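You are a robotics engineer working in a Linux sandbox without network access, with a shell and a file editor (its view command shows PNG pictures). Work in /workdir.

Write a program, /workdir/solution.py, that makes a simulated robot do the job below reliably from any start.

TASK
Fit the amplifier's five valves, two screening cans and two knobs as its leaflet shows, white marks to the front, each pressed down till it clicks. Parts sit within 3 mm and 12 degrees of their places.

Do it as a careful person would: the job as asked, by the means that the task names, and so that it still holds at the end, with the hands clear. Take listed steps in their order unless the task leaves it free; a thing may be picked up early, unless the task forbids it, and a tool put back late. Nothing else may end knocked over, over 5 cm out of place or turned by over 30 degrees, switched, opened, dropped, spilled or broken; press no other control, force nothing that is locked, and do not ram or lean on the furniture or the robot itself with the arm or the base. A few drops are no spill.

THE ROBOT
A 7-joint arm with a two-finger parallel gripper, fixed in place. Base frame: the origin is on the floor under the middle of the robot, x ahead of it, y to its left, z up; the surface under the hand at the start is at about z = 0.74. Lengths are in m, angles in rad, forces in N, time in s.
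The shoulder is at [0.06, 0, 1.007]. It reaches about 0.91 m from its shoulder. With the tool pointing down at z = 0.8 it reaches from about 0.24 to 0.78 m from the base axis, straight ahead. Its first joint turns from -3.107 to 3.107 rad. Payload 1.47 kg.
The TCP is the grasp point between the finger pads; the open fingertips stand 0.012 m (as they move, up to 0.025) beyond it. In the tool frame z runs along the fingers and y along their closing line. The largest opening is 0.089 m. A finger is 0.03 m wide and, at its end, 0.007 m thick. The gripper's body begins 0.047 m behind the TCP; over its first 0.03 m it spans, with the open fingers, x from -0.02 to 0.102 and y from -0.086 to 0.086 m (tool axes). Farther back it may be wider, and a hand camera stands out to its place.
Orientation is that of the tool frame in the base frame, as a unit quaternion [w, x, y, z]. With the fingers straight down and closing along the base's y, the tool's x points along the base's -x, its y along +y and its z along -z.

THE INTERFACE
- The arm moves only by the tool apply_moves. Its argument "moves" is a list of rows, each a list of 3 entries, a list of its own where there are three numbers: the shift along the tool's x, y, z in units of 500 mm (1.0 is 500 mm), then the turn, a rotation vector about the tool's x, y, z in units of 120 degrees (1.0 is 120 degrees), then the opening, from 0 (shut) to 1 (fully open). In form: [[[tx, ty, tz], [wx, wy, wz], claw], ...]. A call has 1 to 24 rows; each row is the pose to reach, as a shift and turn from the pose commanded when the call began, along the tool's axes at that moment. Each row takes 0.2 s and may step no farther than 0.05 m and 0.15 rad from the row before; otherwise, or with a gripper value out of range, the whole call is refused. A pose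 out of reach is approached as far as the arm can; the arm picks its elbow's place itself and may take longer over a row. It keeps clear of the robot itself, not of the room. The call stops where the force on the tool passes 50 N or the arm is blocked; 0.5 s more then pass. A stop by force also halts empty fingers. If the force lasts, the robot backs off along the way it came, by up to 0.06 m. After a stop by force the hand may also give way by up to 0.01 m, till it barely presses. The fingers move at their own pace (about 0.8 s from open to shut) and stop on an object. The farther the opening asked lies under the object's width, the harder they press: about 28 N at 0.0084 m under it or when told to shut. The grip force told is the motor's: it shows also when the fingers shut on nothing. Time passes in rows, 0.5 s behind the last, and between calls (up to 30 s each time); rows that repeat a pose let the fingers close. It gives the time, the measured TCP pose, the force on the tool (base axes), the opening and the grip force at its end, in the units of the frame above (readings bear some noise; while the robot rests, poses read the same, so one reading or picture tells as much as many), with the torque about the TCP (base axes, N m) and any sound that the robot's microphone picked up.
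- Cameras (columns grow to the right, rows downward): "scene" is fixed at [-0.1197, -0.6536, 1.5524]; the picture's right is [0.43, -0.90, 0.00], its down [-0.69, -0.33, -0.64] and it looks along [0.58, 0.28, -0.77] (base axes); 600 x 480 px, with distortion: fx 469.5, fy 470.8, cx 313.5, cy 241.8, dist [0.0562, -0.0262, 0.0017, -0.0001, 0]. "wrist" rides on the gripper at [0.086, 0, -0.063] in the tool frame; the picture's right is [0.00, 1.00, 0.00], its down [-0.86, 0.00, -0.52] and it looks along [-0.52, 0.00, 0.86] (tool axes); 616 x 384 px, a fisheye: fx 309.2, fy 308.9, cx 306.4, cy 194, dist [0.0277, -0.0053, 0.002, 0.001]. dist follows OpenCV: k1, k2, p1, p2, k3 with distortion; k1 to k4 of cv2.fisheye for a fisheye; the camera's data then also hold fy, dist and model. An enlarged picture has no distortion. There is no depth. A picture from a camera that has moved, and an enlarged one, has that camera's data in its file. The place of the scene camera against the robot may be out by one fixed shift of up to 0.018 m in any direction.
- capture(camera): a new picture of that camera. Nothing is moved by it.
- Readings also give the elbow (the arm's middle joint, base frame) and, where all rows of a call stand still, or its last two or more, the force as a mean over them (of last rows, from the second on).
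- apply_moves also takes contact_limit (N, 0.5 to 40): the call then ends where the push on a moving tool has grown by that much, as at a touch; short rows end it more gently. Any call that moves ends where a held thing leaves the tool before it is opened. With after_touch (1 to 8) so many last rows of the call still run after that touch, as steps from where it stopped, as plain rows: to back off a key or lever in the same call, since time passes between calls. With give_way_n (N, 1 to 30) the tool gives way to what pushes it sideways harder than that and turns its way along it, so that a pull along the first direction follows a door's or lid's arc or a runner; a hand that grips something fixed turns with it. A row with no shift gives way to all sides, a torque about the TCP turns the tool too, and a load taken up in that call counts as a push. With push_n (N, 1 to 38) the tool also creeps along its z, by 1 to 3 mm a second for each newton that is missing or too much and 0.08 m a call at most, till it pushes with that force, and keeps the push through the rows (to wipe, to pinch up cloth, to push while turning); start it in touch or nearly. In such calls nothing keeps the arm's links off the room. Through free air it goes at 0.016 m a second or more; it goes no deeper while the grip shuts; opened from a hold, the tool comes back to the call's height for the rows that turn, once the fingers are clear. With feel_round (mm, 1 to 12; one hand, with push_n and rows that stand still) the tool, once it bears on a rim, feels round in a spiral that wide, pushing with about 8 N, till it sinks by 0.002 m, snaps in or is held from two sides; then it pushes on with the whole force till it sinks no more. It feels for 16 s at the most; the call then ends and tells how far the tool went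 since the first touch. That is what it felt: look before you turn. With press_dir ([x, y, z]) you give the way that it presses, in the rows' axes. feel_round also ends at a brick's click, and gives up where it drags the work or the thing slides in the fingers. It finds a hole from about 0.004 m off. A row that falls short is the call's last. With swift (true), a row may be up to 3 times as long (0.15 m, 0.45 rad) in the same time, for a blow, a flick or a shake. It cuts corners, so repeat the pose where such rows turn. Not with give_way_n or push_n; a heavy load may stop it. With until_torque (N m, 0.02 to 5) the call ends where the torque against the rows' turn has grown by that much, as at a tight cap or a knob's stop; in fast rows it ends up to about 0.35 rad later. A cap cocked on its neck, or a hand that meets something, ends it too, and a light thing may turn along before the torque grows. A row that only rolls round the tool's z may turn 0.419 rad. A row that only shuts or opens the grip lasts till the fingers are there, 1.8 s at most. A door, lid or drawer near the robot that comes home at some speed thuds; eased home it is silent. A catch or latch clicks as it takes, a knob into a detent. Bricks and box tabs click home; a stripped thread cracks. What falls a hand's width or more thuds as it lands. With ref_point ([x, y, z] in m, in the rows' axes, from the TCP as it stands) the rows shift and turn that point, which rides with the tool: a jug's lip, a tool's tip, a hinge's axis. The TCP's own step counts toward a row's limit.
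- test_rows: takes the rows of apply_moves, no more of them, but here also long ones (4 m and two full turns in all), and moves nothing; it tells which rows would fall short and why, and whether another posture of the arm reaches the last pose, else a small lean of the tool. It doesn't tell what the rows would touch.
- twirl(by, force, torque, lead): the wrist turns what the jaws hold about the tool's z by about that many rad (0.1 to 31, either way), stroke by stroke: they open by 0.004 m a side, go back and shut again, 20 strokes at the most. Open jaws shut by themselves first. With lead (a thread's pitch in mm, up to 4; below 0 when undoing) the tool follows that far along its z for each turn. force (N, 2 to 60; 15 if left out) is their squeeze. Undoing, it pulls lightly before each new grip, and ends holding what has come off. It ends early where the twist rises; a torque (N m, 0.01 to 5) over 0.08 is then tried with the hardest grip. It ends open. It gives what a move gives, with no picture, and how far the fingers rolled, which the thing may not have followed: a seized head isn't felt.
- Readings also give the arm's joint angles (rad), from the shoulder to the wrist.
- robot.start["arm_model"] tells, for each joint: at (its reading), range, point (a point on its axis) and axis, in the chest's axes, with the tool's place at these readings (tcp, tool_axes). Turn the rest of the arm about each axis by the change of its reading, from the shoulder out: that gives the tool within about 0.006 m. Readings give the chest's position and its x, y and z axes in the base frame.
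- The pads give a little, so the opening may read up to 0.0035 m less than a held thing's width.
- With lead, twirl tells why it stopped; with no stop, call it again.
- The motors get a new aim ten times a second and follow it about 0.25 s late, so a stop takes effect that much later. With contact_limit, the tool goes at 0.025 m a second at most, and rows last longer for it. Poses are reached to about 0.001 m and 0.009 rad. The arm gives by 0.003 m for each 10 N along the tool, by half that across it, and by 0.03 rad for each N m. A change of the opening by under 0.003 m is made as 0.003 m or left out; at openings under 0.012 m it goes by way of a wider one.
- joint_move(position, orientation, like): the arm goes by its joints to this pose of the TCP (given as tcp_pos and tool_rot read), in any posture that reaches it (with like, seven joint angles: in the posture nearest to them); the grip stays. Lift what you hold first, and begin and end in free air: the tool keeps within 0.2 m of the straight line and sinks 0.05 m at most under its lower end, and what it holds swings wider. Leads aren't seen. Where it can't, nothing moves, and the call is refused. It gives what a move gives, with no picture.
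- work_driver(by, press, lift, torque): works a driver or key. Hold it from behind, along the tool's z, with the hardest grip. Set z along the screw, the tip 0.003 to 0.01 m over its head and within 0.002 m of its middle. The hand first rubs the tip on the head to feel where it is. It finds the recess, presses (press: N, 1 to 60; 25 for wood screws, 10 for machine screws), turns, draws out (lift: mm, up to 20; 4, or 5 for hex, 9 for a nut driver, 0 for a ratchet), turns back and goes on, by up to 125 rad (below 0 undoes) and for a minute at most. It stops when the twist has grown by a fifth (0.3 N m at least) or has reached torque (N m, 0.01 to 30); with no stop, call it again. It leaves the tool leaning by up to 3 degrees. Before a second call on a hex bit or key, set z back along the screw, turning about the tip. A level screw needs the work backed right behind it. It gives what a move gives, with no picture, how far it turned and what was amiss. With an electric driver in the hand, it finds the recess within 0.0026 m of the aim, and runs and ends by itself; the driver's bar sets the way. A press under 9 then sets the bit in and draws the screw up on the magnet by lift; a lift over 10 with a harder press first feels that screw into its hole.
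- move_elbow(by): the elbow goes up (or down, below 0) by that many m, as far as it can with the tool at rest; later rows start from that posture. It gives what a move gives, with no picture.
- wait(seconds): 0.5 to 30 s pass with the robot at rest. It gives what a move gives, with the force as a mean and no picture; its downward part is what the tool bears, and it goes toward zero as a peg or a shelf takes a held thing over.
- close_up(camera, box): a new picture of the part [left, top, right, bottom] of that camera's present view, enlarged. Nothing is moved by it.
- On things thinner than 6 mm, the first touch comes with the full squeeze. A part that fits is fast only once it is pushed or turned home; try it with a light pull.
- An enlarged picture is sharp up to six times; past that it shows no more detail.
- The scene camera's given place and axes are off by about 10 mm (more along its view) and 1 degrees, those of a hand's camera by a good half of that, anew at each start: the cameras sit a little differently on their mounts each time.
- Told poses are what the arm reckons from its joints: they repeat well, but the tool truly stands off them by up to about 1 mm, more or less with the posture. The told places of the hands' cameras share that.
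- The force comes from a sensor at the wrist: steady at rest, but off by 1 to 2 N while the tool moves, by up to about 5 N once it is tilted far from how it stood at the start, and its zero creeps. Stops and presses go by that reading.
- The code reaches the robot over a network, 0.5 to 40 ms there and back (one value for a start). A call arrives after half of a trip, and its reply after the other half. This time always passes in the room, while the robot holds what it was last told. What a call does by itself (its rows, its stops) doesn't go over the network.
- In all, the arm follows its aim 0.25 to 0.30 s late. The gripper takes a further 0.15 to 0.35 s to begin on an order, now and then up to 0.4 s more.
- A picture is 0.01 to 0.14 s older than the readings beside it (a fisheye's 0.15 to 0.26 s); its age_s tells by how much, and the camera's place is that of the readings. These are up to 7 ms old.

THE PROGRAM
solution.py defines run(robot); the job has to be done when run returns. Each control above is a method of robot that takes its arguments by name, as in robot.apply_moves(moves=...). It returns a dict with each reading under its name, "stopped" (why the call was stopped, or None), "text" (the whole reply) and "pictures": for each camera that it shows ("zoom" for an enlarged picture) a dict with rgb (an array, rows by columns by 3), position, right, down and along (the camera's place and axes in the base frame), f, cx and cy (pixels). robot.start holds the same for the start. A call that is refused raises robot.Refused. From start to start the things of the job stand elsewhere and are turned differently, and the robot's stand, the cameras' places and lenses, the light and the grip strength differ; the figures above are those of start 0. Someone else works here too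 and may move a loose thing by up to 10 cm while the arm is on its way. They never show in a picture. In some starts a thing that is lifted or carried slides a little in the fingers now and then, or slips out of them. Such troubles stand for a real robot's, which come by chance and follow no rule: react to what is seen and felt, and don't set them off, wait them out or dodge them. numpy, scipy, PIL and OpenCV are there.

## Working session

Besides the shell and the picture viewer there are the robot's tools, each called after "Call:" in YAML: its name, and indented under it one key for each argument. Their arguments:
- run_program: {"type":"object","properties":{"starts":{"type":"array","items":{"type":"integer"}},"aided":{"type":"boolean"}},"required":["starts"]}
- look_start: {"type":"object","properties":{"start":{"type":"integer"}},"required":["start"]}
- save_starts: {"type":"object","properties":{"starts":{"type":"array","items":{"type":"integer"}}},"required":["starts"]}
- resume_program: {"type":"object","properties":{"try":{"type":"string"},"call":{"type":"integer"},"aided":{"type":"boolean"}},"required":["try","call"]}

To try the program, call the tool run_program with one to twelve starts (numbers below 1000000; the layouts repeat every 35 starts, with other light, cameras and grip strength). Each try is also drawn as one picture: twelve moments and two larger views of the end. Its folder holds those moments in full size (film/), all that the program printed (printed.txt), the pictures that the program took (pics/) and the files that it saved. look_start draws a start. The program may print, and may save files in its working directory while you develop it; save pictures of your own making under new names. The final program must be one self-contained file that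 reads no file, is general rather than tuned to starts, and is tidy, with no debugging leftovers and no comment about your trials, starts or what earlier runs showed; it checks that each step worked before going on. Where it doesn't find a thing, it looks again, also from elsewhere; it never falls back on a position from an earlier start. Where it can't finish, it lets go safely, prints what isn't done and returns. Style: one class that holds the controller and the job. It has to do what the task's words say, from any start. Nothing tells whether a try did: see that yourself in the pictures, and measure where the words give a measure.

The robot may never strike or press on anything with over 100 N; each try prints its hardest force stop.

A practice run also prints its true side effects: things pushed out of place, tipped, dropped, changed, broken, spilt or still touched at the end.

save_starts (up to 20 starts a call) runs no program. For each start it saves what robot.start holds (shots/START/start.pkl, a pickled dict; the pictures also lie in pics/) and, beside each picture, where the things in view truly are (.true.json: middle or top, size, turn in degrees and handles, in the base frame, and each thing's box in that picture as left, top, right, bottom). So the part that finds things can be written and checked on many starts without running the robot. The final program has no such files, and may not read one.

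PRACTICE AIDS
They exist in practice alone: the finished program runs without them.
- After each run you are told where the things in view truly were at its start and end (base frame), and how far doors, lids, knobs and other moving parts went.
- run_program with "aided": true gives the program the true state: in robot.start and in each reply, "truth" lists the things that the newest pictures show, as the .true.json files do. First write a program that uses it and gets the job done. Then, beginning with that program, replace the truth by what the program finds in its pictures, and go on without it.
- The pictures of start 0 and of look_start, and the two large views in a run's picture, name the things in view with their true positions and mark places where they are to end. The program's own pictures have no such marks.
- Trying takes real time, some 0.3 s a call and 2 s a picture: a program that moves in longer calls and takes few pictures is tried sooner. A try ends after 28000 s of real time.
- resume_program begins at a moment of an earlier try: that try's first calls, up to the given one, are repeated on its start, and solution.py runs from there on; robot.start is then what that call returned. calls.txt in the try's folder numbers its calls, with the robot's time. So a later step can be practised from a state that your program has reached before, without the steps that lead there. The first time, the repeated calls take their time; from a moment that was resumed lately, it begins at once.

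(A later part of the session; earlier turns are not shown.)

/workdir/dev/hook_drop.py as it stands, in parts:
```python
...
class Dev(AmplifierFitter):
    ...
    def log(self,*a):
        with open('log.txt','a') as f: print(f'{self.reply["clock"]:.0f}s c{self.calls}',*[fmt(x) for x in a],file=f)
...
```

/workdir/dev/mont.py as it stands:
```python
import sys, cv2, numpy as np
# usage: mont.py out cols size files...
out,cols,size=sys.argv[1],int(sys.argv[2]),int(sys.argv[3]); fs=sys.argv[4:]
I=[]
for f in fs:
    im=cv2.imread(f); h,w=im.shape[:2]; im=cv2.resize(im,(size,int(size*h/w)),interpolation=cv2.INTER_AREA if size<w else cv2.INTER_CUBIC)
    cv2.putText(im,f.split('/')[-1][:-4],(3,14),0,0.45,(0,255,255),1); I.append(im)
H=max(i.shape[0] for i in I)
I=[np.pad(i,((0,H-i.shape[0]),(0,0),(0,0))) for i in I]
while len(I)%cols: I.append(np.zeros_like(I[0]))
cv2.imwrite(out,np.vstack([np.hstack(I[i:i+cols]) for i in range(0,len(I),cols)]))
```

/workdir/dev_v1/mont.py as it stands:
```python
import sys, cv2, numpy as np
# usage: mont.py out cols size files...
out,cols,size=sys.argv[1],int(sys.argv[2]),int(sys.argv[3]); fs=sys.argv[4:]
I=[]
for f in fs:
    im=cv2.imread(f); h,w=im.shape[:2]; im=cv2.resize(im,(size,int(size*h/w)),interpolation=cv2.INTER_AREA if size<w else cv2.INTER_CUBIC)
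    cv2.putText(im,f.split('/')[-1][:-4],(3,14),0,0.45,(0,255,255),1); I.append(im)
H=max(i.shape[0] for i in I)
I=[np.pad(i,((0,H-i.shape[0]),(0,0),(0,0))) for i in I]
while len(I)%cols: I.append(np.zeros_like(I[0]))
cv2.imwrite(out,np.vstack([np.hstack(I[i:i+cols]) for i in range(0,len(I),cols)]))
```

Call:
run_program:
  starts: [14,17,18]
  aided: true

```text
start 14: the program ran to its end; ended at 1686 s after 781 calls; force stops 0; side effects: none; picture: runs/027_start14/film.png
truly, at the start (base frame, m): brown based valve middle [0.684, 0.172, 0.798], turned -72.0 degrees; black based valve middle [0.609, 0.175, 0.796], turned -42.0 degrees; black based valve middle [0.6, -0.311, 0.796], turned -147.0 degrees; red valve middle [0.525, -0.302, 0.784], turned -62.0 degrees; red valve middle [0.534, 0.178, 0.784], turned -127.0 degrees; screening can middle [0.657, 0.269, 0.78], turned -81.0 degrees; screening can middle [0.656, -0.423, 0.76], turned 119.0 degrees; pointer knob middle [0.461, 0.26, 0.749], turned 47.0 degrees; pointer knob middle [0.426, -0.285, 0.749], turned 1.0 degrees; long valve rack middle [0.609, 0.175, 0.751], turned -92.0 degrees
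truly, at the end (base frame, m): brown based valve middle [0.775, 0.228, 0.759], turned -136.0 degrees; black based valve middle [0.588, -0.03, 0.836], turned -90.0 degrees; black based valve middle [0.569, -0.261, 0.755], turned -101.0 degrees; red valve middle [0.588, -0.19, 0.824], turned -90.0 degrees; red valve middle [0.588, 0.05, 0.824], turned -90.0 degrees; screening can middle [0.588, 0.05, 0.826], turned 100.0 degrees; screening can middle [0.588, -0.19, 0.826], turned -11.0 degrees; pointer knob middle [0.531, 0.01, 0.799], turned -91.0 degrees; pointer knob middle [0.531, -0.15, 0.799], turned -90.0 degrees; amplifier chassis middle [0.6, -0.07, 0.792], turned -90.0 degrees; short valve rack middle [0.562, -0.307, 0.751], turned -97.0 degrees; amplifier leaflet middle [0.895, -0.179, 0.873], turned -88.0 degrees; long valve rack middle [0.609, 0.175, 0.751], turned -92.0 degrees
Setback: the brown valve slipped out of the fingers.
Setback: the brown valve did not go down into its place.
Setback: the brown valve cannot be reached.
Setback: the brown valve cannot be reached.
Setback: the brown valve cannot be reached.
Setback: the brown valve cannot be reached.
FAILED 0 brown valve
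Setback: the black valve slipped out of the fingers.
Setback: the black valve was not where it had been.
Setback: the black valve was not where it had been.
Setback: the black valve was not where it had been.
Setback: the black valve was not where it had been.
Setback: the black valve was not where it had been.
FAILED 2 black valve
Setback: the screening can slipped out of the fingers.

start 17: the program ran to its end; ended at 1029 s after 650 calls; force stops 0; side effects: none; picture: runs/027_start17/film.png
truly, at the start (base frame, m): brown based valve middle [0.66, 0.07, 0.798], turned -70.0 degrees; black based valve middle [0.585, 0.07, 0.796], turned -40.0 degrees; black based valve middle [0.6, -0.402, 0.796], turned -145.0 degrees; red valve middle [0.525, -0.396, 0.784], turned -60.0 degrees; red valve middle [0.51, 0.07, 0.784], turned -125.0 degrees; screening can middle [0.637, 0.152, 0.76], turned 157.0 degrees; screening can middle [0.603, -0.539, 0.78], turned -69.0 degrees; pointer knob middle [0.395, 0.067, 0.749], turned -140.0 degrees; pointer knob middle [0.457, -0.514, 0.749], turned 128.0 degrees; short valve rack middle [0.562, -0.399, 0.751], turned -95.0 degrees; amplifier chassis middle [0.6, -0.17, 0.792], turned -90.0 degrees
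truly, at the end (base frame, m): brown based valve middle [0.656, -0.17, 0.838], turned -90.0 degrees; black based valve middle [0.588, -0.13, 0.836], turned -90.0 degrees; black based valve middle [0.588, -0.21, 0.836], turned -90.0 degrees; red valve middle [0.546, -0.374, 0.777], turned -45.0 degrees; red valve middle [0.588, -0.05, 0.824], turned -90.0 degrees; screening can middle [0.588, -0.05, 0.826], turned 30.0 degrees; screening can middle [0.588, -0.29, 0.826], turned 126.0 degrees; pointer knob middle [0.395, 0.067, 0.749], turned -140.0 degrees; pointer knob middle [0.531, -0.25, 0.799], turned -93.0 degrees; amplifier chassis middle [0.6, -0.17, 0.792], turned -90.0 degrees; short valve rack middle [0.562, -0.399, 0.751], turned -95.0 degrees; amplifier leaflet middle [0.836, -0.167, 0.873], turned -94.0 degrees; long valve rack middle [0.585, 0.07, 0.751], turned -90.0 degrees
Setback: the brown valve slipped out of the fingers.
Setback: the red valve slipped out of the fingers.
Setback: the red valve cannot be reached.
Setback: the red valve cannot be reached.
Setback: the red valve cannot be reached.
Setback: the red valve cannot be reached.
Setback: the red valve cannot be reached.
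FAILED 4 red valve
Setback: the screening can slipped out of the fingers.
Setback: the knob cannot be looked at.
Setback: the knob cannot be looked at.
Setback: the knob cannot be looked at.
Setback: the knob cannot be looked at.
Setback: the knob cannot be looked at.
Setback: the knob cannot be looked at.
FAILED 7 knob

start 18: the program ran to its end; ended at 8393 s after 4926 calls; force stops 0; side effects: none; picture: runs/027_start18/film.png
truly, at the start (base frame, m): brown based valve middle [0.713, 0.208, 0.798], turned -75.0 degrees; black based valve middle [0.638, 0.215, 0.796], turned -45.0 degrees; black based valve middle [0.663, -0.251, 0.796], turned -130.0 degrees; red valve middle [0.589, -0.264, 0.784], turned -45.0 degrees; red valve middle [0.564, 0.222, 0.784], turned -130.0 degrees; screening can middle [0.618, 0.309, 0.78], turned -110.0 degrees; screening can middle [0.661, -0.402, 0.76], turned -37.0 degrees; pointer knob middle [0.424, 0.32, 0.749], turned -123.0 degrees; pointer knob middle [0.496, -0.273, 0.749], turned -97.0 degrees; amplifier chassis middle [0.6, -0.02, 0.792], turned -90.0 degrees; short valve rack middle [0.626, -0.257, 0.751], turned -80.0 degrees; long valve rack middle [0.638, 0.215, 0.751], turned -95.0 degrees; amplifier leaflet middle [0.897, -0.013, 0.873], turned -91.0 degrees
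truly, at the end (base frame, m): brown based valve middle [0.725, 0.006, 0.759], turned -37.0 degrees; black based valve middle [0.639, 0.215, 0.796], turned -45.0 degrees; black based valve middle [0.588, -0.06, 0.836], turned -90.0 degrees; red valve middle [0.713, 0.208, 0.784], turned -90.0 degrees; red valve middle [0.564, 0.222, 0.784], turned -90.0 degrees; screening can middle [0.42, 0.179, 0.78], turned 12.0 degrees; screening can middle [0.42, -0.12, 0.78], turned 11.0 degrees; pointer knob middle [0.457, 0.327, 0.753], turned -48.0 degrees; pointer knob middle [0.531, 0.06, 0.799], turned -90.0 degrees; amplifier chassis middle [0.6, -0.02, 0.792], turned -90.0 degrees; short valve rack middle [0.626, -0.257, 0.751], turned -80.0 degrees; long valve rack middle [0.639, 0.215, 0.751], turned -95.0 degrees; amplifier leaflet middle [0.897, -0.013, 0.873], turned -91.0 degrees
Setback: the brown valve slipped out of the fingers.
Setback: the brown valve was not where it had been.
Setback: the brown valve cannot be looked at.
Setback: the brown valve cannot be looked at.
Setback: the brown valve cannot be looked at.
Setback: the brown valve cannot be looked at.
FAILED 0 brown valve
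Setback: the black valve cannot be reached.
Setback: the black valve cannot be reached.
Setback: the black valve cannot be reached.
Setback: the black valve cannot be reached.
Setback: the black valve cannot be reached.
Setback: the black valve cannot be reached.
FAILED 1 black valve
Setback: the black valve cannot be reached.
Setback: the black valve cannot be reached.
Setback: the red valve could not be set up for fitting.
Setback: the red valve could not be set up for fitting.
Setback: the red valve could not be set up for fitting.
Setback: the red valve could not be set up for fitting.
Setback: the red valve could not be set up for fitting.
Setback: the red valve could not be set up for fitting.
FAILED 3 red valve
Setback: the red valve could not be set up for fitting.
Setback: the red valve could not be set up for fitting.
Setback: the red valve could not be set up for fitting.
Setback: the red valve could not be set up for fitting.
Setback: the red valve could not be set up for fitting.
Setback: the red valve could not be set up for fitting.
FAILED 4 red valve
Setback: the screening can slipped out of the fingers.
Setback: the screening can could not be set up for fitting.
Setback: the screening can could not be set up for fitting.
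Setback: the screening can could not be set up for fitting.
Setback: the screening can could not be set up for fitting.
Setback: the screening can could not be set up for fitting.
FAILED 5 screening can
Setback: the screening can could not be set up for fitting.
Setback: the screening can could not be set up for fitting.
Setback: the screening can could not be set up for fitting.
Setback: the screening can could not be set up for fitting.
Setback: the screening can could not be set up for fitting.
Setback: the screening can could not be set up for fitting.
FAILED 6 screening can
Setback: the knob slipped out of the fingers.
Setback: the knob was not where it had been.
Setback: the knob was not where it had been.
Setback: the knob was not where it had been.
Setback: the knob was not where it had been.
Setback: the knob was not where it had been.
Setback: the knob was not where it had been.
FAILED 8 knob
```

```bash
cd /workdir; for d in runs/027_start14 runs/027_start17; do echo == $d; grep -E "NOTE|part |SETBACK|plan|scan|FIT" $d/log.txt | sed -n '12,200p' | cut -c1-190 | awk '{k=$3$4$5$6; if(k!=p)print; p=k}' | head -60; done
```

```text
== runs/027_start14
63s c35 === FIT brown valve [-56.   0.   0.]
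82s c41 plan True [[ 0.  0. 64.] [178.5  23.5   0. ]] [[655.6 -70.1 802.9] [  0.    0.  179.8]]
108s c56 NOTE dropped swing [-163. -306.  -44.] T85
108s c56 SETBACK the brown valve slipped out of the fingers
120s c63 scan s6 2 14.7511
120s c63 part brown valve [[-158.  -311.4  -42.7] [  -0.    -0.  -179.8]] tilt 83 0.5260 True
120s c63 === FIT brown valve [-56.   0.   0.]
156s c70 plan False [[-13.7   3.5  60.5] [120.8 -15.4 118.4]] [[ 456.7 -148.1  761.6] [ 110.5   30.  -110.8]]
193s c100 SETBACK the brown valve did not go down into its place
224s c121 scan s19 2 61.4482
224s c121 part brown valve [[-170.9 -304.5  -43.4] [  -0.    -0.  -179.8]] tilt 84 0.5662 True
224s c121 === FIT brown valve [-56.   0.   0.]
261s c128 SETBACK the brown valve cannot be reached
261s c128 === FIT brown valve [-56.   0.   0.]
270s c136 SETBACK the brown valve cannot be reached
270s c136 === FIT brown valve [-56.   0.   0.]
281s c144 SETBACK the brown valve cannot be reached
281s c144 === FIT brown valve [-56.   0.   0.]
291s c152 SETBACK the brown valve cannot be reached
291s c152 === FIT black valve [ 12. -40.   0.]
308s c159 plan True [[ 0.  0. 70.] [178.5  23.5   0. ]] [[587.7 -29.9 802.9] [  0.    0.  179.8]]
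356s c204 === FIT black valve [12. 40.  0.]
366s c211 plan True [[ 0.  0. 70.] [178.5  23.5   0. ]] [[ 587.5 -109.9  802.9] [  0.    0.  179.8]]
390s c231 NOTE dropped lift [ 12. -40.  33.] T0 [ 30. 191. -48.] T91
391s c232 SETBACK the black valve slipped out of the fingers
408s c239 scan s33 2 108.6975
408s c239 part black valve [[-246.8  365.5   -5.8] [  -0.    -0.  -179.8]] tilt 62 0.4287 True
408s c239 === FIT black valve [12. 40.  0.]
452s c245 scan s34 2 153.2305
452s c245 part black valve [[-165.6   44.7   39.6] [  -0.    -0.  -179.8]] tilt 65 0.4907 True
497s c251 scan s35 2 207.2882
497s c251 part black valve [[-159.5  -45.8   39.5] [  -0.    -0.  -179.8]] tilt 65 0.5460 True
548s c263 scan s37 2 247.3320
548s c263 SETBACK the black valve was not where it had been
548s c263 === FIT black valve [12. 40.  0.]
587s c269 scan s38 2 272.2304
587s c269 part black valve [[-161.4   97.6   39.6] [  -0.    -0.  -179.8]] tilt 65 0.4330 True
631s c275 scan s39 2 323.7499
631s c275 part black valve [[-160.5  -45.4   39.5] [  -0.    -0.  -179.8]] tilt 65 0.5102 True
682s c287 scan s41 2 362.4318
682s c287 part black valve [[ -56.5 -267.1   -3. ] [  -0.    -0.  -179.8]] tilt 118 0.3901 True
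682s c287 SETBACK the black valve was not where it had been
682s c287 === FIT black valve [12. 40.  0.]
722s c293 scan s42 2 388.4212
722s c293 part black valve [[-133.4   62.9  -18.9] [  -0.    -0.  -179.8]] tilt 63 0.4463 True
767s c299 scan s43 2 443.3244
767s c299 part black valve [[-158.7  -46.1   39.5] [  -0.    -0.  -179.8]] tilt 65 0.5553 True
816s c311 scan s45 2 482.4986
816s c311 part black valve [[-148.2 -277.3   -3.2] [  -0.    -0.  -179.8]] tilt 59 0.3956 True
816s c311 SETBACK the black valve was not where it had been
816s c311 === FIT black valve [12. 40.  0.]
855s c317 scan s46 2 507.2028
900s c323 scan s47 2 564.9288
900s c323 part black valve [[-159.4  -45.8   39.5] [  -0.    -0.  -179.8]] tilt 65 0.5623 True
949s c335 scan s49 2 605.5657
949s c335 SETBACK the black valve was not where it had been
949s c335 === FIT black valve [12. 40.  0.]
988s c341 scan s50 2 629.9412
988s c341 part black valve [[109.9  49.4 -11.6] [  -0.    -0.  -179.8]] tilt 115 0.4276 True
1032s c347 scan s51 2 684.8966
== runs/027_start17
60s c35 part knob [[ 204.2 -236.5  -52.1] [  0.    0.  179.9]] tilt 0 0.6542 False
60s c35 part screening can [[-114.4 -172.9  -41.5] [  0.    0.  179.9]] tilt 90 0.3847 False
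60s c35 === FIT brown valve [-56.   0.   0.]
80s c41 plan True [[ 0.  0. 64.] [178.5  23.5   0. ]] [[ 655.8 -170.5  802.6] [  -0.    -0.  -179.9]]
112s c62 NOTE dropped swing [ -47. -189.  -10.] T19
112s c62 SETBACK the brown valve slipped out of the fingers
123s c69 scan s6 2 14.8932
123s c69 part brown valve [[ 180.3 -218.6    4.1] [  0.    0.  179.9]] tilt 23 0.4458 True
123s c69 === FIT brown valve [-56.   0.   0.]
168s c75 scan s7 2 57.5321
168s c75 part brown valve [[-154.9   95.4   16.4] [  0.    0.  179.9]] tilt 65 0.4753 True
212s c81 scan s8 2 97.7514
212s c81 part brown valve [[ -47.9 -186.5   -2.8] [  0.    0.  179.9]] tilt 19 0.5758 True
257s c87 plan False [[ 0.  0. 64.] [ 109.6 -142.8   -0. ]] [[660.2  69.5 761.7] [  -0.    -0.  -164.9]]
303s c122 plan True [[ 0.  0. 64.] [178.5  23.5   0. ]] [[ 655.8 -170.5  802.6] [  -0.    -0.  -179.9]]
350s c161 === FIT black valve [ 12. -40.   0.]
361s c168 plan True [[ 0.  0. 70.] [180.   0.   0.]] [[ 587.8 -130.6  802.6] [  -0.    -0.  -179.9]]
408s c207 === FIT black valve [12. 40.  0.]
419s c214 plan True [[ 0.  0. 70.] [180.   0.   0.]] [[ 587.9 -210.6  802.6] [  -0.    -0.  -179.9]]
465s c254 === FIT red valve [  12. -120.    0.]
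476s c261 plan True [[ 0.  0. 50.] [-171.6  -22.6  -36.5]] [[587.6 -50.6 802.6] [  -0.    -0.  -179.9]]
522s c299 === FIT red valve [ 12. 120.   0.]
533s c306 plan True [[ 0.  0. 50.] [173.9  46.6   0. ]] [[ 588.  -290.6  802.6] [  -0.    -0.  -179.9]]
561s c326 NOTE dropped lift [ 54. 203. -26.] T98 [  12. -121.   21.] T0
563s c327 SETBACK the red valve slipped out of the fingers
575s c334 scan s38 2 139.7111
575s c334 part red valve [[ 49.7 198.9 -26. ] [  0.    0.  179.9]] tilt 98 0.6985 True
575s c334 === FIT red valve [ 12. 120.   0.]
599s c341 SETBACK the red valve cannot be reached
599s c341 === FIT red valve [ 12. 120.   0.]
612s c349 SETBACK the red valve cannot be reached
612s c349 === FIT red valve [ 12. 120.   0.]
624s c357 SETBACK the red valve cannot be reached
624s c357 === FIT red valve [ 12. 120.   0.]
637s c365 SETBACK the red valve cannot be reached
637s c365 === FIT red valve [ 12. 120.   0.]
649s c373 SETBACK the red valve cannot be reached
649s c373 === FIT screening can [  12. -120.  -16.]
660s c381 plan False [[-10.8   0.   42.9] [142.9  -0.  109.5]] [[ 380.  -271.   740.6] [ 0.   0.  30.1]]
726s c425 plan True [[ 0.  0. 68.] [180.   0.   0.]] [[587.6 -50.6 786.6] [  -0.    -0.  -149.9]]
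782s c465 === FIT screening can [ 12. 120. -16.]
796s c473 plan True [[ 0.  0. 68.] [178.2  -0.   25.1]] [[ 588.  -290.6  786.6] [  -0.    -0.  -179.9]]
824s c494 NOTE dropped lift [  12. -121.   23.] T0 [ -4. 368. -23.] T0
825s c495 SETBACK the screening can slipped out of the fingers
840s c502 scan s58 2 171.2381
840s c502 part screening can [[ -3.8 368.4 -22.2] [  0.    0.  179.9]] tilt 0 0.7180 False
840s c502 === FIT screening can [ 12. 120. -16.]
863s c509 plan True [[ 0.  0. 68.] [174.7 -23.   24.6]] [[ 588.  -290.6  786.6] [  -0.    -0.  -164.9]]
915s c551 === FIT knob [ 68. -80. -12.]
923s c555 SETBACK the knob cannot be looked at
923s c555 === FIT knob [ 68. -80. -12.]
926s c559 SETBACK the knob cannot be looked at
926s c559 === FIT knob [ 68. -80. -12.]
930s c563 SETBACK the knob cannot be looked at
930s c563 === FIT knob [ 68. -80. -12.]
934s c567 SETBACK the knob cannot be looked at
934s c567 === FIT knob [ 68. -80. -12.]
937s c571 SETBACK the knob cannot be looked at
937s c571 === FIT knob [ 68. -80. -12.]
941s c575 SETBACK the knob cannot be looked at
```

```bash
cd /workdir; d=runs/027_start18; grep -E "NOTE|part |SETBACK|plan|scan|FIT" $d/log.txt | sed -n '1,45p' | cut -c1-190; du -sh runs; df -h /workdir | tail -1
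```

```text
38s c29 scan s1 2 2.2728
38s c29 part screening can [[-61.  381.8 -41.5] [  0.   0. 180.]] tilt 90 0.7539 False
38s c29 part black valve [[-62.5 230.4   0.9] [  0.   0. 180.]] tilt 0 0.7268 False
38s c29 part knob [[102.9 253.4 -52.3] [  0.   0. 180.]] tilt 0 0.6879 False
38s c29 part red valve [[ 11.1 243.3 -11.2] [  0.   0. 180.]] tilt 0 0.5779 False
61s c35 scan s2 2 9.7933
61s c35 part black valve [[ -38.1 -235.6    1. ] [  0.   0. 180.]] tilt 0 0.7233 False
61s c35 part knob [[ 175.7 -339.6  -52.6] [  0.   0. 180.]] tilt 0 0.6919 False
61s c35 part brown valve [[-113.  -228.7    2.3] [  0.   0. 180.]] tilt 0 0.6201 False
61s c35 part screening can [[ -17.6 -329.6  -21.9] [  0.   0. 180.]] tilt 0 0.5644 False
61s c35 part red valve [[  36.5 -242.9  -11.1] [  0.   0. 180.]] tilt 0 0.5428 False
61s c35 === FIT brown valve [-56.   0.   0.]
81s c41 plan True [[ 0.  0. 64.] [178.5 -23.5  -0. ]] [[655.3 -19.8 802.2] [  -0.   -0. -180.]]
108s c62 NOTE dropped swing [-126.  -26.  -43.] T85
108s c62 SETBACK the brown valve slipped out of the fingers
126s c69 scan s6 2 15.9688
126s c69 part brown valve [[  9.6 145.9   9.6] [  0.   0. 180.]] tilt 95 0.4390 True
126s c69 === FIT brown valve [-56.   0.   0.]
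170s c75 scan s7 2 47.2821
170s c75 part brown valve [[-158.3   73.7   35.7] [  0.   0. 180.]] tilt 65 0.4205 True
214s c81 scan s8 2 81.0247
214s c81 part brown valve [[-140.9  -42.9   -5.7] [  0.   0. 180.]] tilt 65 0.4123 True
259s c87 scan s9 2 112.9573
259s c87 part brown valve [[ -23.7 -206.    -2. ] [  0.   0. 180.]] tilt 118 0.4003 True
304s c93 scan s10 2 155.4344
304s c93 part brown valve [[ -8.5 126.5  28.5] [  0.   0. 180.]] tilt 83 0.5108 True
358s c105 scan s12 2 220.1443
358s c105 part brown valve [[  14.7 -116.7   28.6] [  0.   0. 180.]] tilt 3 0.4843 True
358s c105 SETBACK the brown valve was not where it had been
358s c105 === FIT brown valve [-56.   0.   0.]
402s c111 scan s13 2 255.2172
447s c117 scan s14 2 293.1721
492s c123 scan s15 2 325.9606
492s c123 part brown valve [[-60.7 198.9 -15.9] [  0.   0. 180.]] tilt 90 0.4733 True
536s c129 scan s16 2 370.1192
536s c129 part brown valve [[ 51.2 145.3  27.1] [  0.   0. 180.]] tilt 62 0.4423 True
581s c135 scan s17 2 437.4101
581s c135 part brown valve [[  39.5 -129.9   44.5] [  0.   0. 180.]] tilt 8 0.4887 True
626s c141 scan s18 2 505.0109
626s c141 part brown valve [[ 47.4 741.1 -17.3] [  0.   0. 180.]] tilt 90 0.5287 True
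626s c141 SETBACK the brown valve cannot be looked at
626s c141 === FIT brown valve [-56.   0.   0.]
626s c141 SETBACK the brown valve cannot be looked at
626s c141 === FIT brown valve [-56.   0.   0.]
626s c141 SETBACK the brown valve cannot be looked at
2.9G	runs
/dev/vda        252G  4.4G   77G   6% /
```

```bash
cd /workdir; awk '/c70 plan/{f=1} /c121 scan/{f=0} f' runs/027_start14/log.txt | cut -c1-200; awk '/knob \[68. 80/{f=1} f' runs/027_start18/log.txt | grep -E "NOTE|part |SETBACK|refit" | head -14 | cut -c1-170; python dev/mont.py view/a.png 4 380 runs/027_start14/d00[7-9]*.jpg runs/027_start14/d01[0-8]*.jpg; rm -rf runs/027_start18/pics runs/01[0-6]*/pics runs/00*/pics
```

```text
156s c70 plan False [[-13.7   3.5  60.5] [120.8 -15.4 118.4]] [[ 456.7 -148.1  761.6] [ 110.5   30.  -110.8]]
161s c74 refit brown valve 0.7781 [[0.7 1.7 1. ] [-0.1 -0.2  0. ]] d8 0.0627
172s c83 held True 0.8566 [[-1.2 -0.5 -2. ] [-0.1  1.1 -0. ]] d9 0.0407
181s c87 held False 0.6560 [[ 6.9 -5.3  8.6] [ -4.7 -20.1  -0.1]] d10 0.0405
181s c87 goal None 0.0139 [[142.8  78.5 -41.3] [-23.9  87.6  23.1]]
187s c93 held False 0.6029 [[-0.1  0.  -0.1] [ 0.1 -0.   0. ]] d11 0.0405
187s c93 goal None 0.0008 [[142.8  78.5 -41.3] [-23.9  87.6  23.1]]
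187s c93 hop (0, 0, 0) 0.0406 [[-40.6  -0.2  -0.6] [ 0. -0. -0.]]
188s c95 held False 0.5926 [[ 0.   0.1 -0.1] [-0.  -0.1  0. ]] d12 0.0405
188s c95 goal None 0.0008 [[142.8  78.5 -41.3] [-23.9  87.6  23.1]]
188s c95 hop (0, 0, 0) 0.0406 [[-40.6  -0.1  -0.5] [-0.  -0.1 -0. ]]
190s c97 held False 0.5863 [[-0.1 -0.1 -0. ] [-0. -0.  0.]] d13 0.0405
190s c97 goal None 0.0009 [[142.8  78.5 -41.3] [-23.9  87.6  23.1]]
190s c97 hop (0, 0, 6) 0.0393 [[-39.3  -0.2  -0.7] [-0.  -0.1 -0. ]]
192s c99 held False 0.5884 [[ 0.1  0.  -0. ] [ 0.  -0.1  0. ]] d14 0.0405
192s c99 goal None 0.0008 [[142.8  78.5 -41.3] [-23.9  87.6  23.1]]
192s c99 hop (0, 0, -6) 0.0402 [[-40.2  -0.2  -0.7] [-0.  -0.2 -0. ]]
193s c100 SETBACK the brown valve did not go down into its place
201s c104 held False 0.6037 [[ 0.2 -1.1 -0.2] [-0.7 -0.7  0. ]] d15 0.0400
201s c104 goal None 0.0005 [[-176.7 -275.3  -47.1] [ 45.8  74.5 -51.8]]
201s c104 hop (0, 0, 0) 0.0399 [[-39.7  -1.1   4.6] [-0.6 -0.6 -0.1]]
202s c106 held False 0.6065 [[ 0.3 -0.  -0. ] [-0.1 -0.1 -0. ]] d16 0.0400
202s c106 goal None 0.0008 [[-176.7 -275.3  -47.1] [ 45.8  74.5 -51.8]]
202s c106 hop (0, 0, 0) 0.0401 [[-39.8  -1.2   4.5] [-0.7 -0.7 -0.1]]
203s c108 held False 0.6096 [[ 0.  -0.1 -0. ] [-0.1 -0.  -0. ]] d17 0.0400
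203s c108 goal None 0.0008 [[-176.7 -275.3  -47.1] [ 45.8  74.5 -51.8]]
203s c108 hop (0, 0, 6) 0.0400 [[-39.8  -1.2   4.4] [-0.8 -0.8 -0.1]]
204s c110 held False 0.5993 [[ 0. -0. -0.] [ 0. -0. -0.]] d18 0.0400
204s c110 goal None 0.0008 [[-176.7 -275.3  -47.1] [ 45.8  74.5 -51.8]]
204s c110 hop (0, 0, -6) 0.0400 [[-39.8  -1.2   4.4] [-0.8 -0.8 -0.1]]
```

View /workdir/view/a.png

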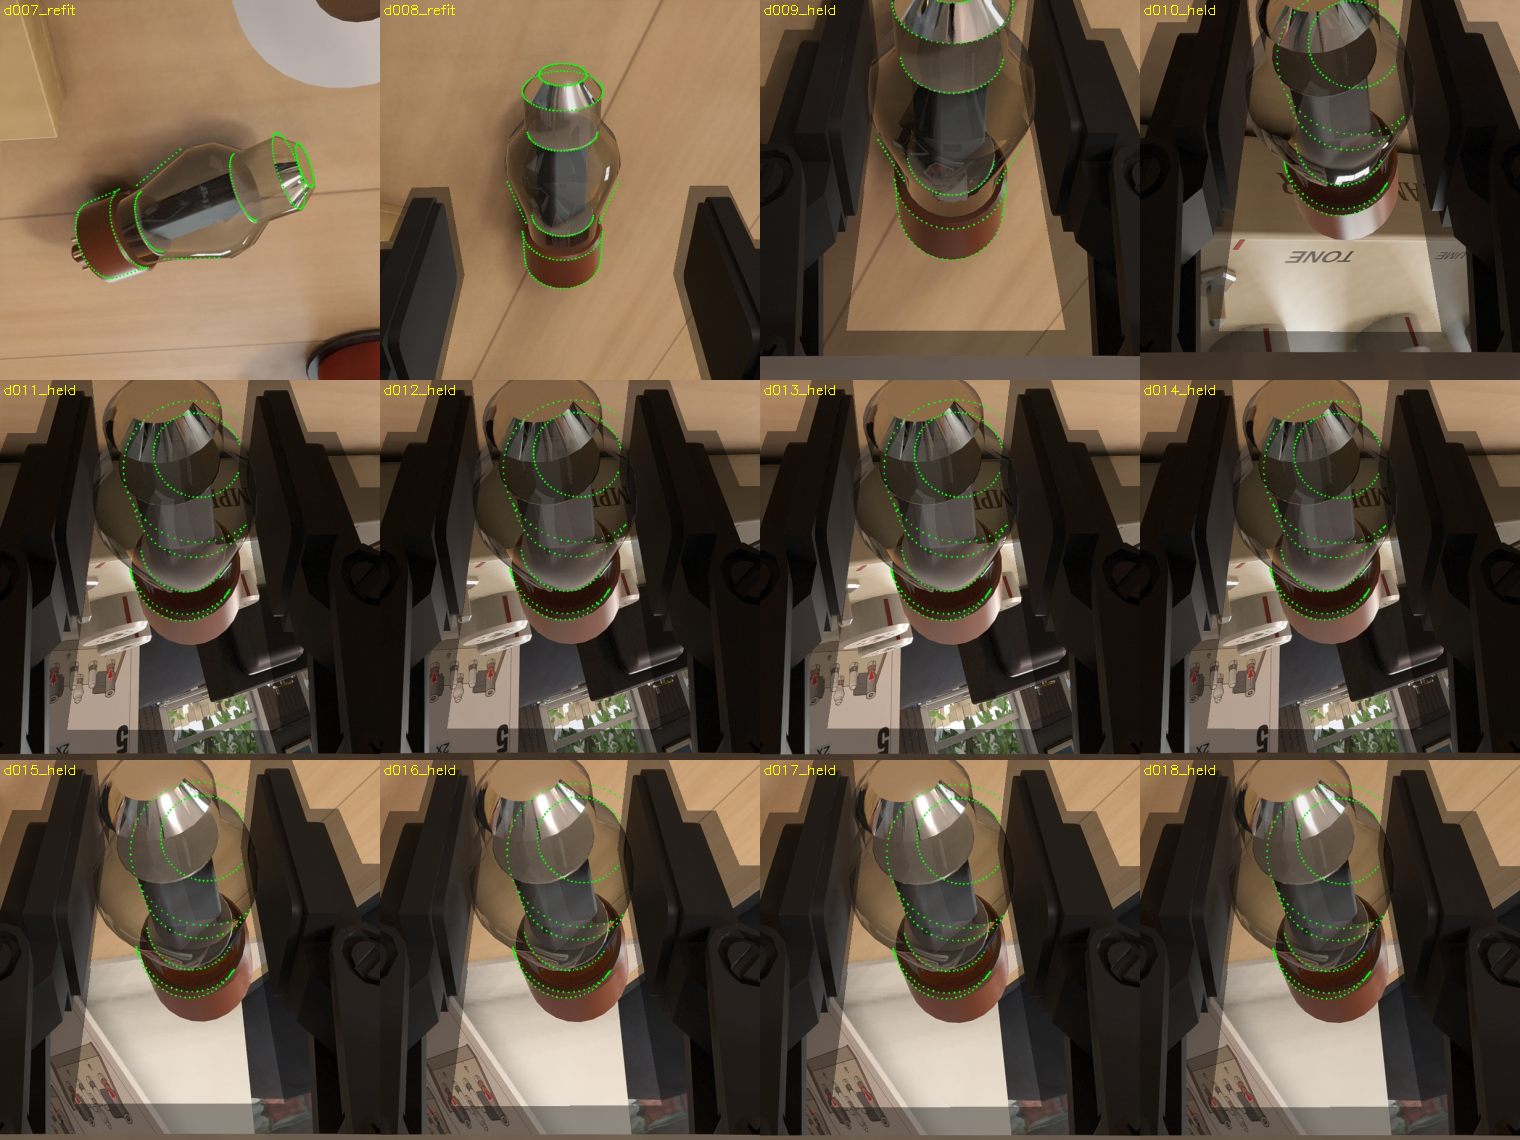

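```bash
cd /workdir; python - <<'EOF'
import glob,re,collections,numpy as np
sh=collections.defaultdict(list)
for f in glob.glob('runs/02[45]_*/log.txt'):
    L=open(f).read().split('\n')
    for i,l in enumerate(L):
        if ' plan ' in l:
            c=l.split()[1]
            v=[(re.search(r'refit (\D+) (\d\.\d+)',x).groups()) for x in L[max(0,i-3):i] if ' refit ' in x and x.split()[1]==c]
            if v: sh[v[0][0]].append(max(float(b) for a,b in v))
        m=re.search(r' part (\D+) \[.* (\d\.\d+)$',l)
        if m: sh['survey '+m.group(1)].append(float(m.group(2)))
for k,v in sorted(sh.items()): print(k,len(v),np.round(sorted(v)[:6],2),np.round(np.median(v),2))
for f in glob.glob('runs/027_*/log.txt'):
    L=open(f).read().split('\n')
    print(f,[re.search(r'refit (\w+).*? (\d\.\d\d)',L[i]).groups() for i in range(len(L)) if ' refit ' in L[i] and float(re.search(r' (\d\.\d+)',L[i]).group(1))<0.68][:25])
EOF
```

```text
black valve 28 [0.58 0.6  0.62 0.63 0.64 0.64] 0.82
brown valve 14 [0.72 0.75 0.79 0.81 0.81 0.82] 0.83
knob 26 [0.61 0.66 0.67 0.7  0.71 0.73] 0.86
red valve 28 [0.67 0.67 0.73 0.74 0.78 0.79] 0.86
screening can 39 [0.55 0.59 0.62 0.62 0.65 0.66] 0.84
survey black valve 28 [0.62 0.67 0.69 0.71 0.71 0.71] 0.75
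survey brown valve 14 [0.63 0.66 0.68 0.68 0.69 0.71] 0.72
survey knob 27 [0.55 0.57 0.61 0.64 0.65 0.66] 0.72
survey red valve 28 [0.45 0.48 0.51 0.51 0.52 0.54] 0.62
survey screening can 28 [0.56 0.57 0.57 0.6  0.63 0.65] 0.77
runs/027_start14/log.txt [('brown', '0.63'), ('brown', '0.60'), ('brown', '0.65'), ('black', '0.26'), ('black', '0.26'), ('black', '0.27'), ('black', '0.25'), ('black', '0.27'), ('red', '0.60'), ('screening', '0.60')]
runs/027_start18/log.txt [('brown', '0.18'), ('red', '0.67'), ('red', '0.63'), ('red', '0.67'), ('screening', '0.65'), ('screening', '0.64'), ('screening', '0.58'), ('knob', '0.08'), ('knob', '0.19'), ('knob', '0.08'), ('knob', '0.38'), ('knob', '0.20'), ('knob', '0.07')]
runs/027_start17/log.txt [('red', '0.64'), ('screening', '0.61')]
```

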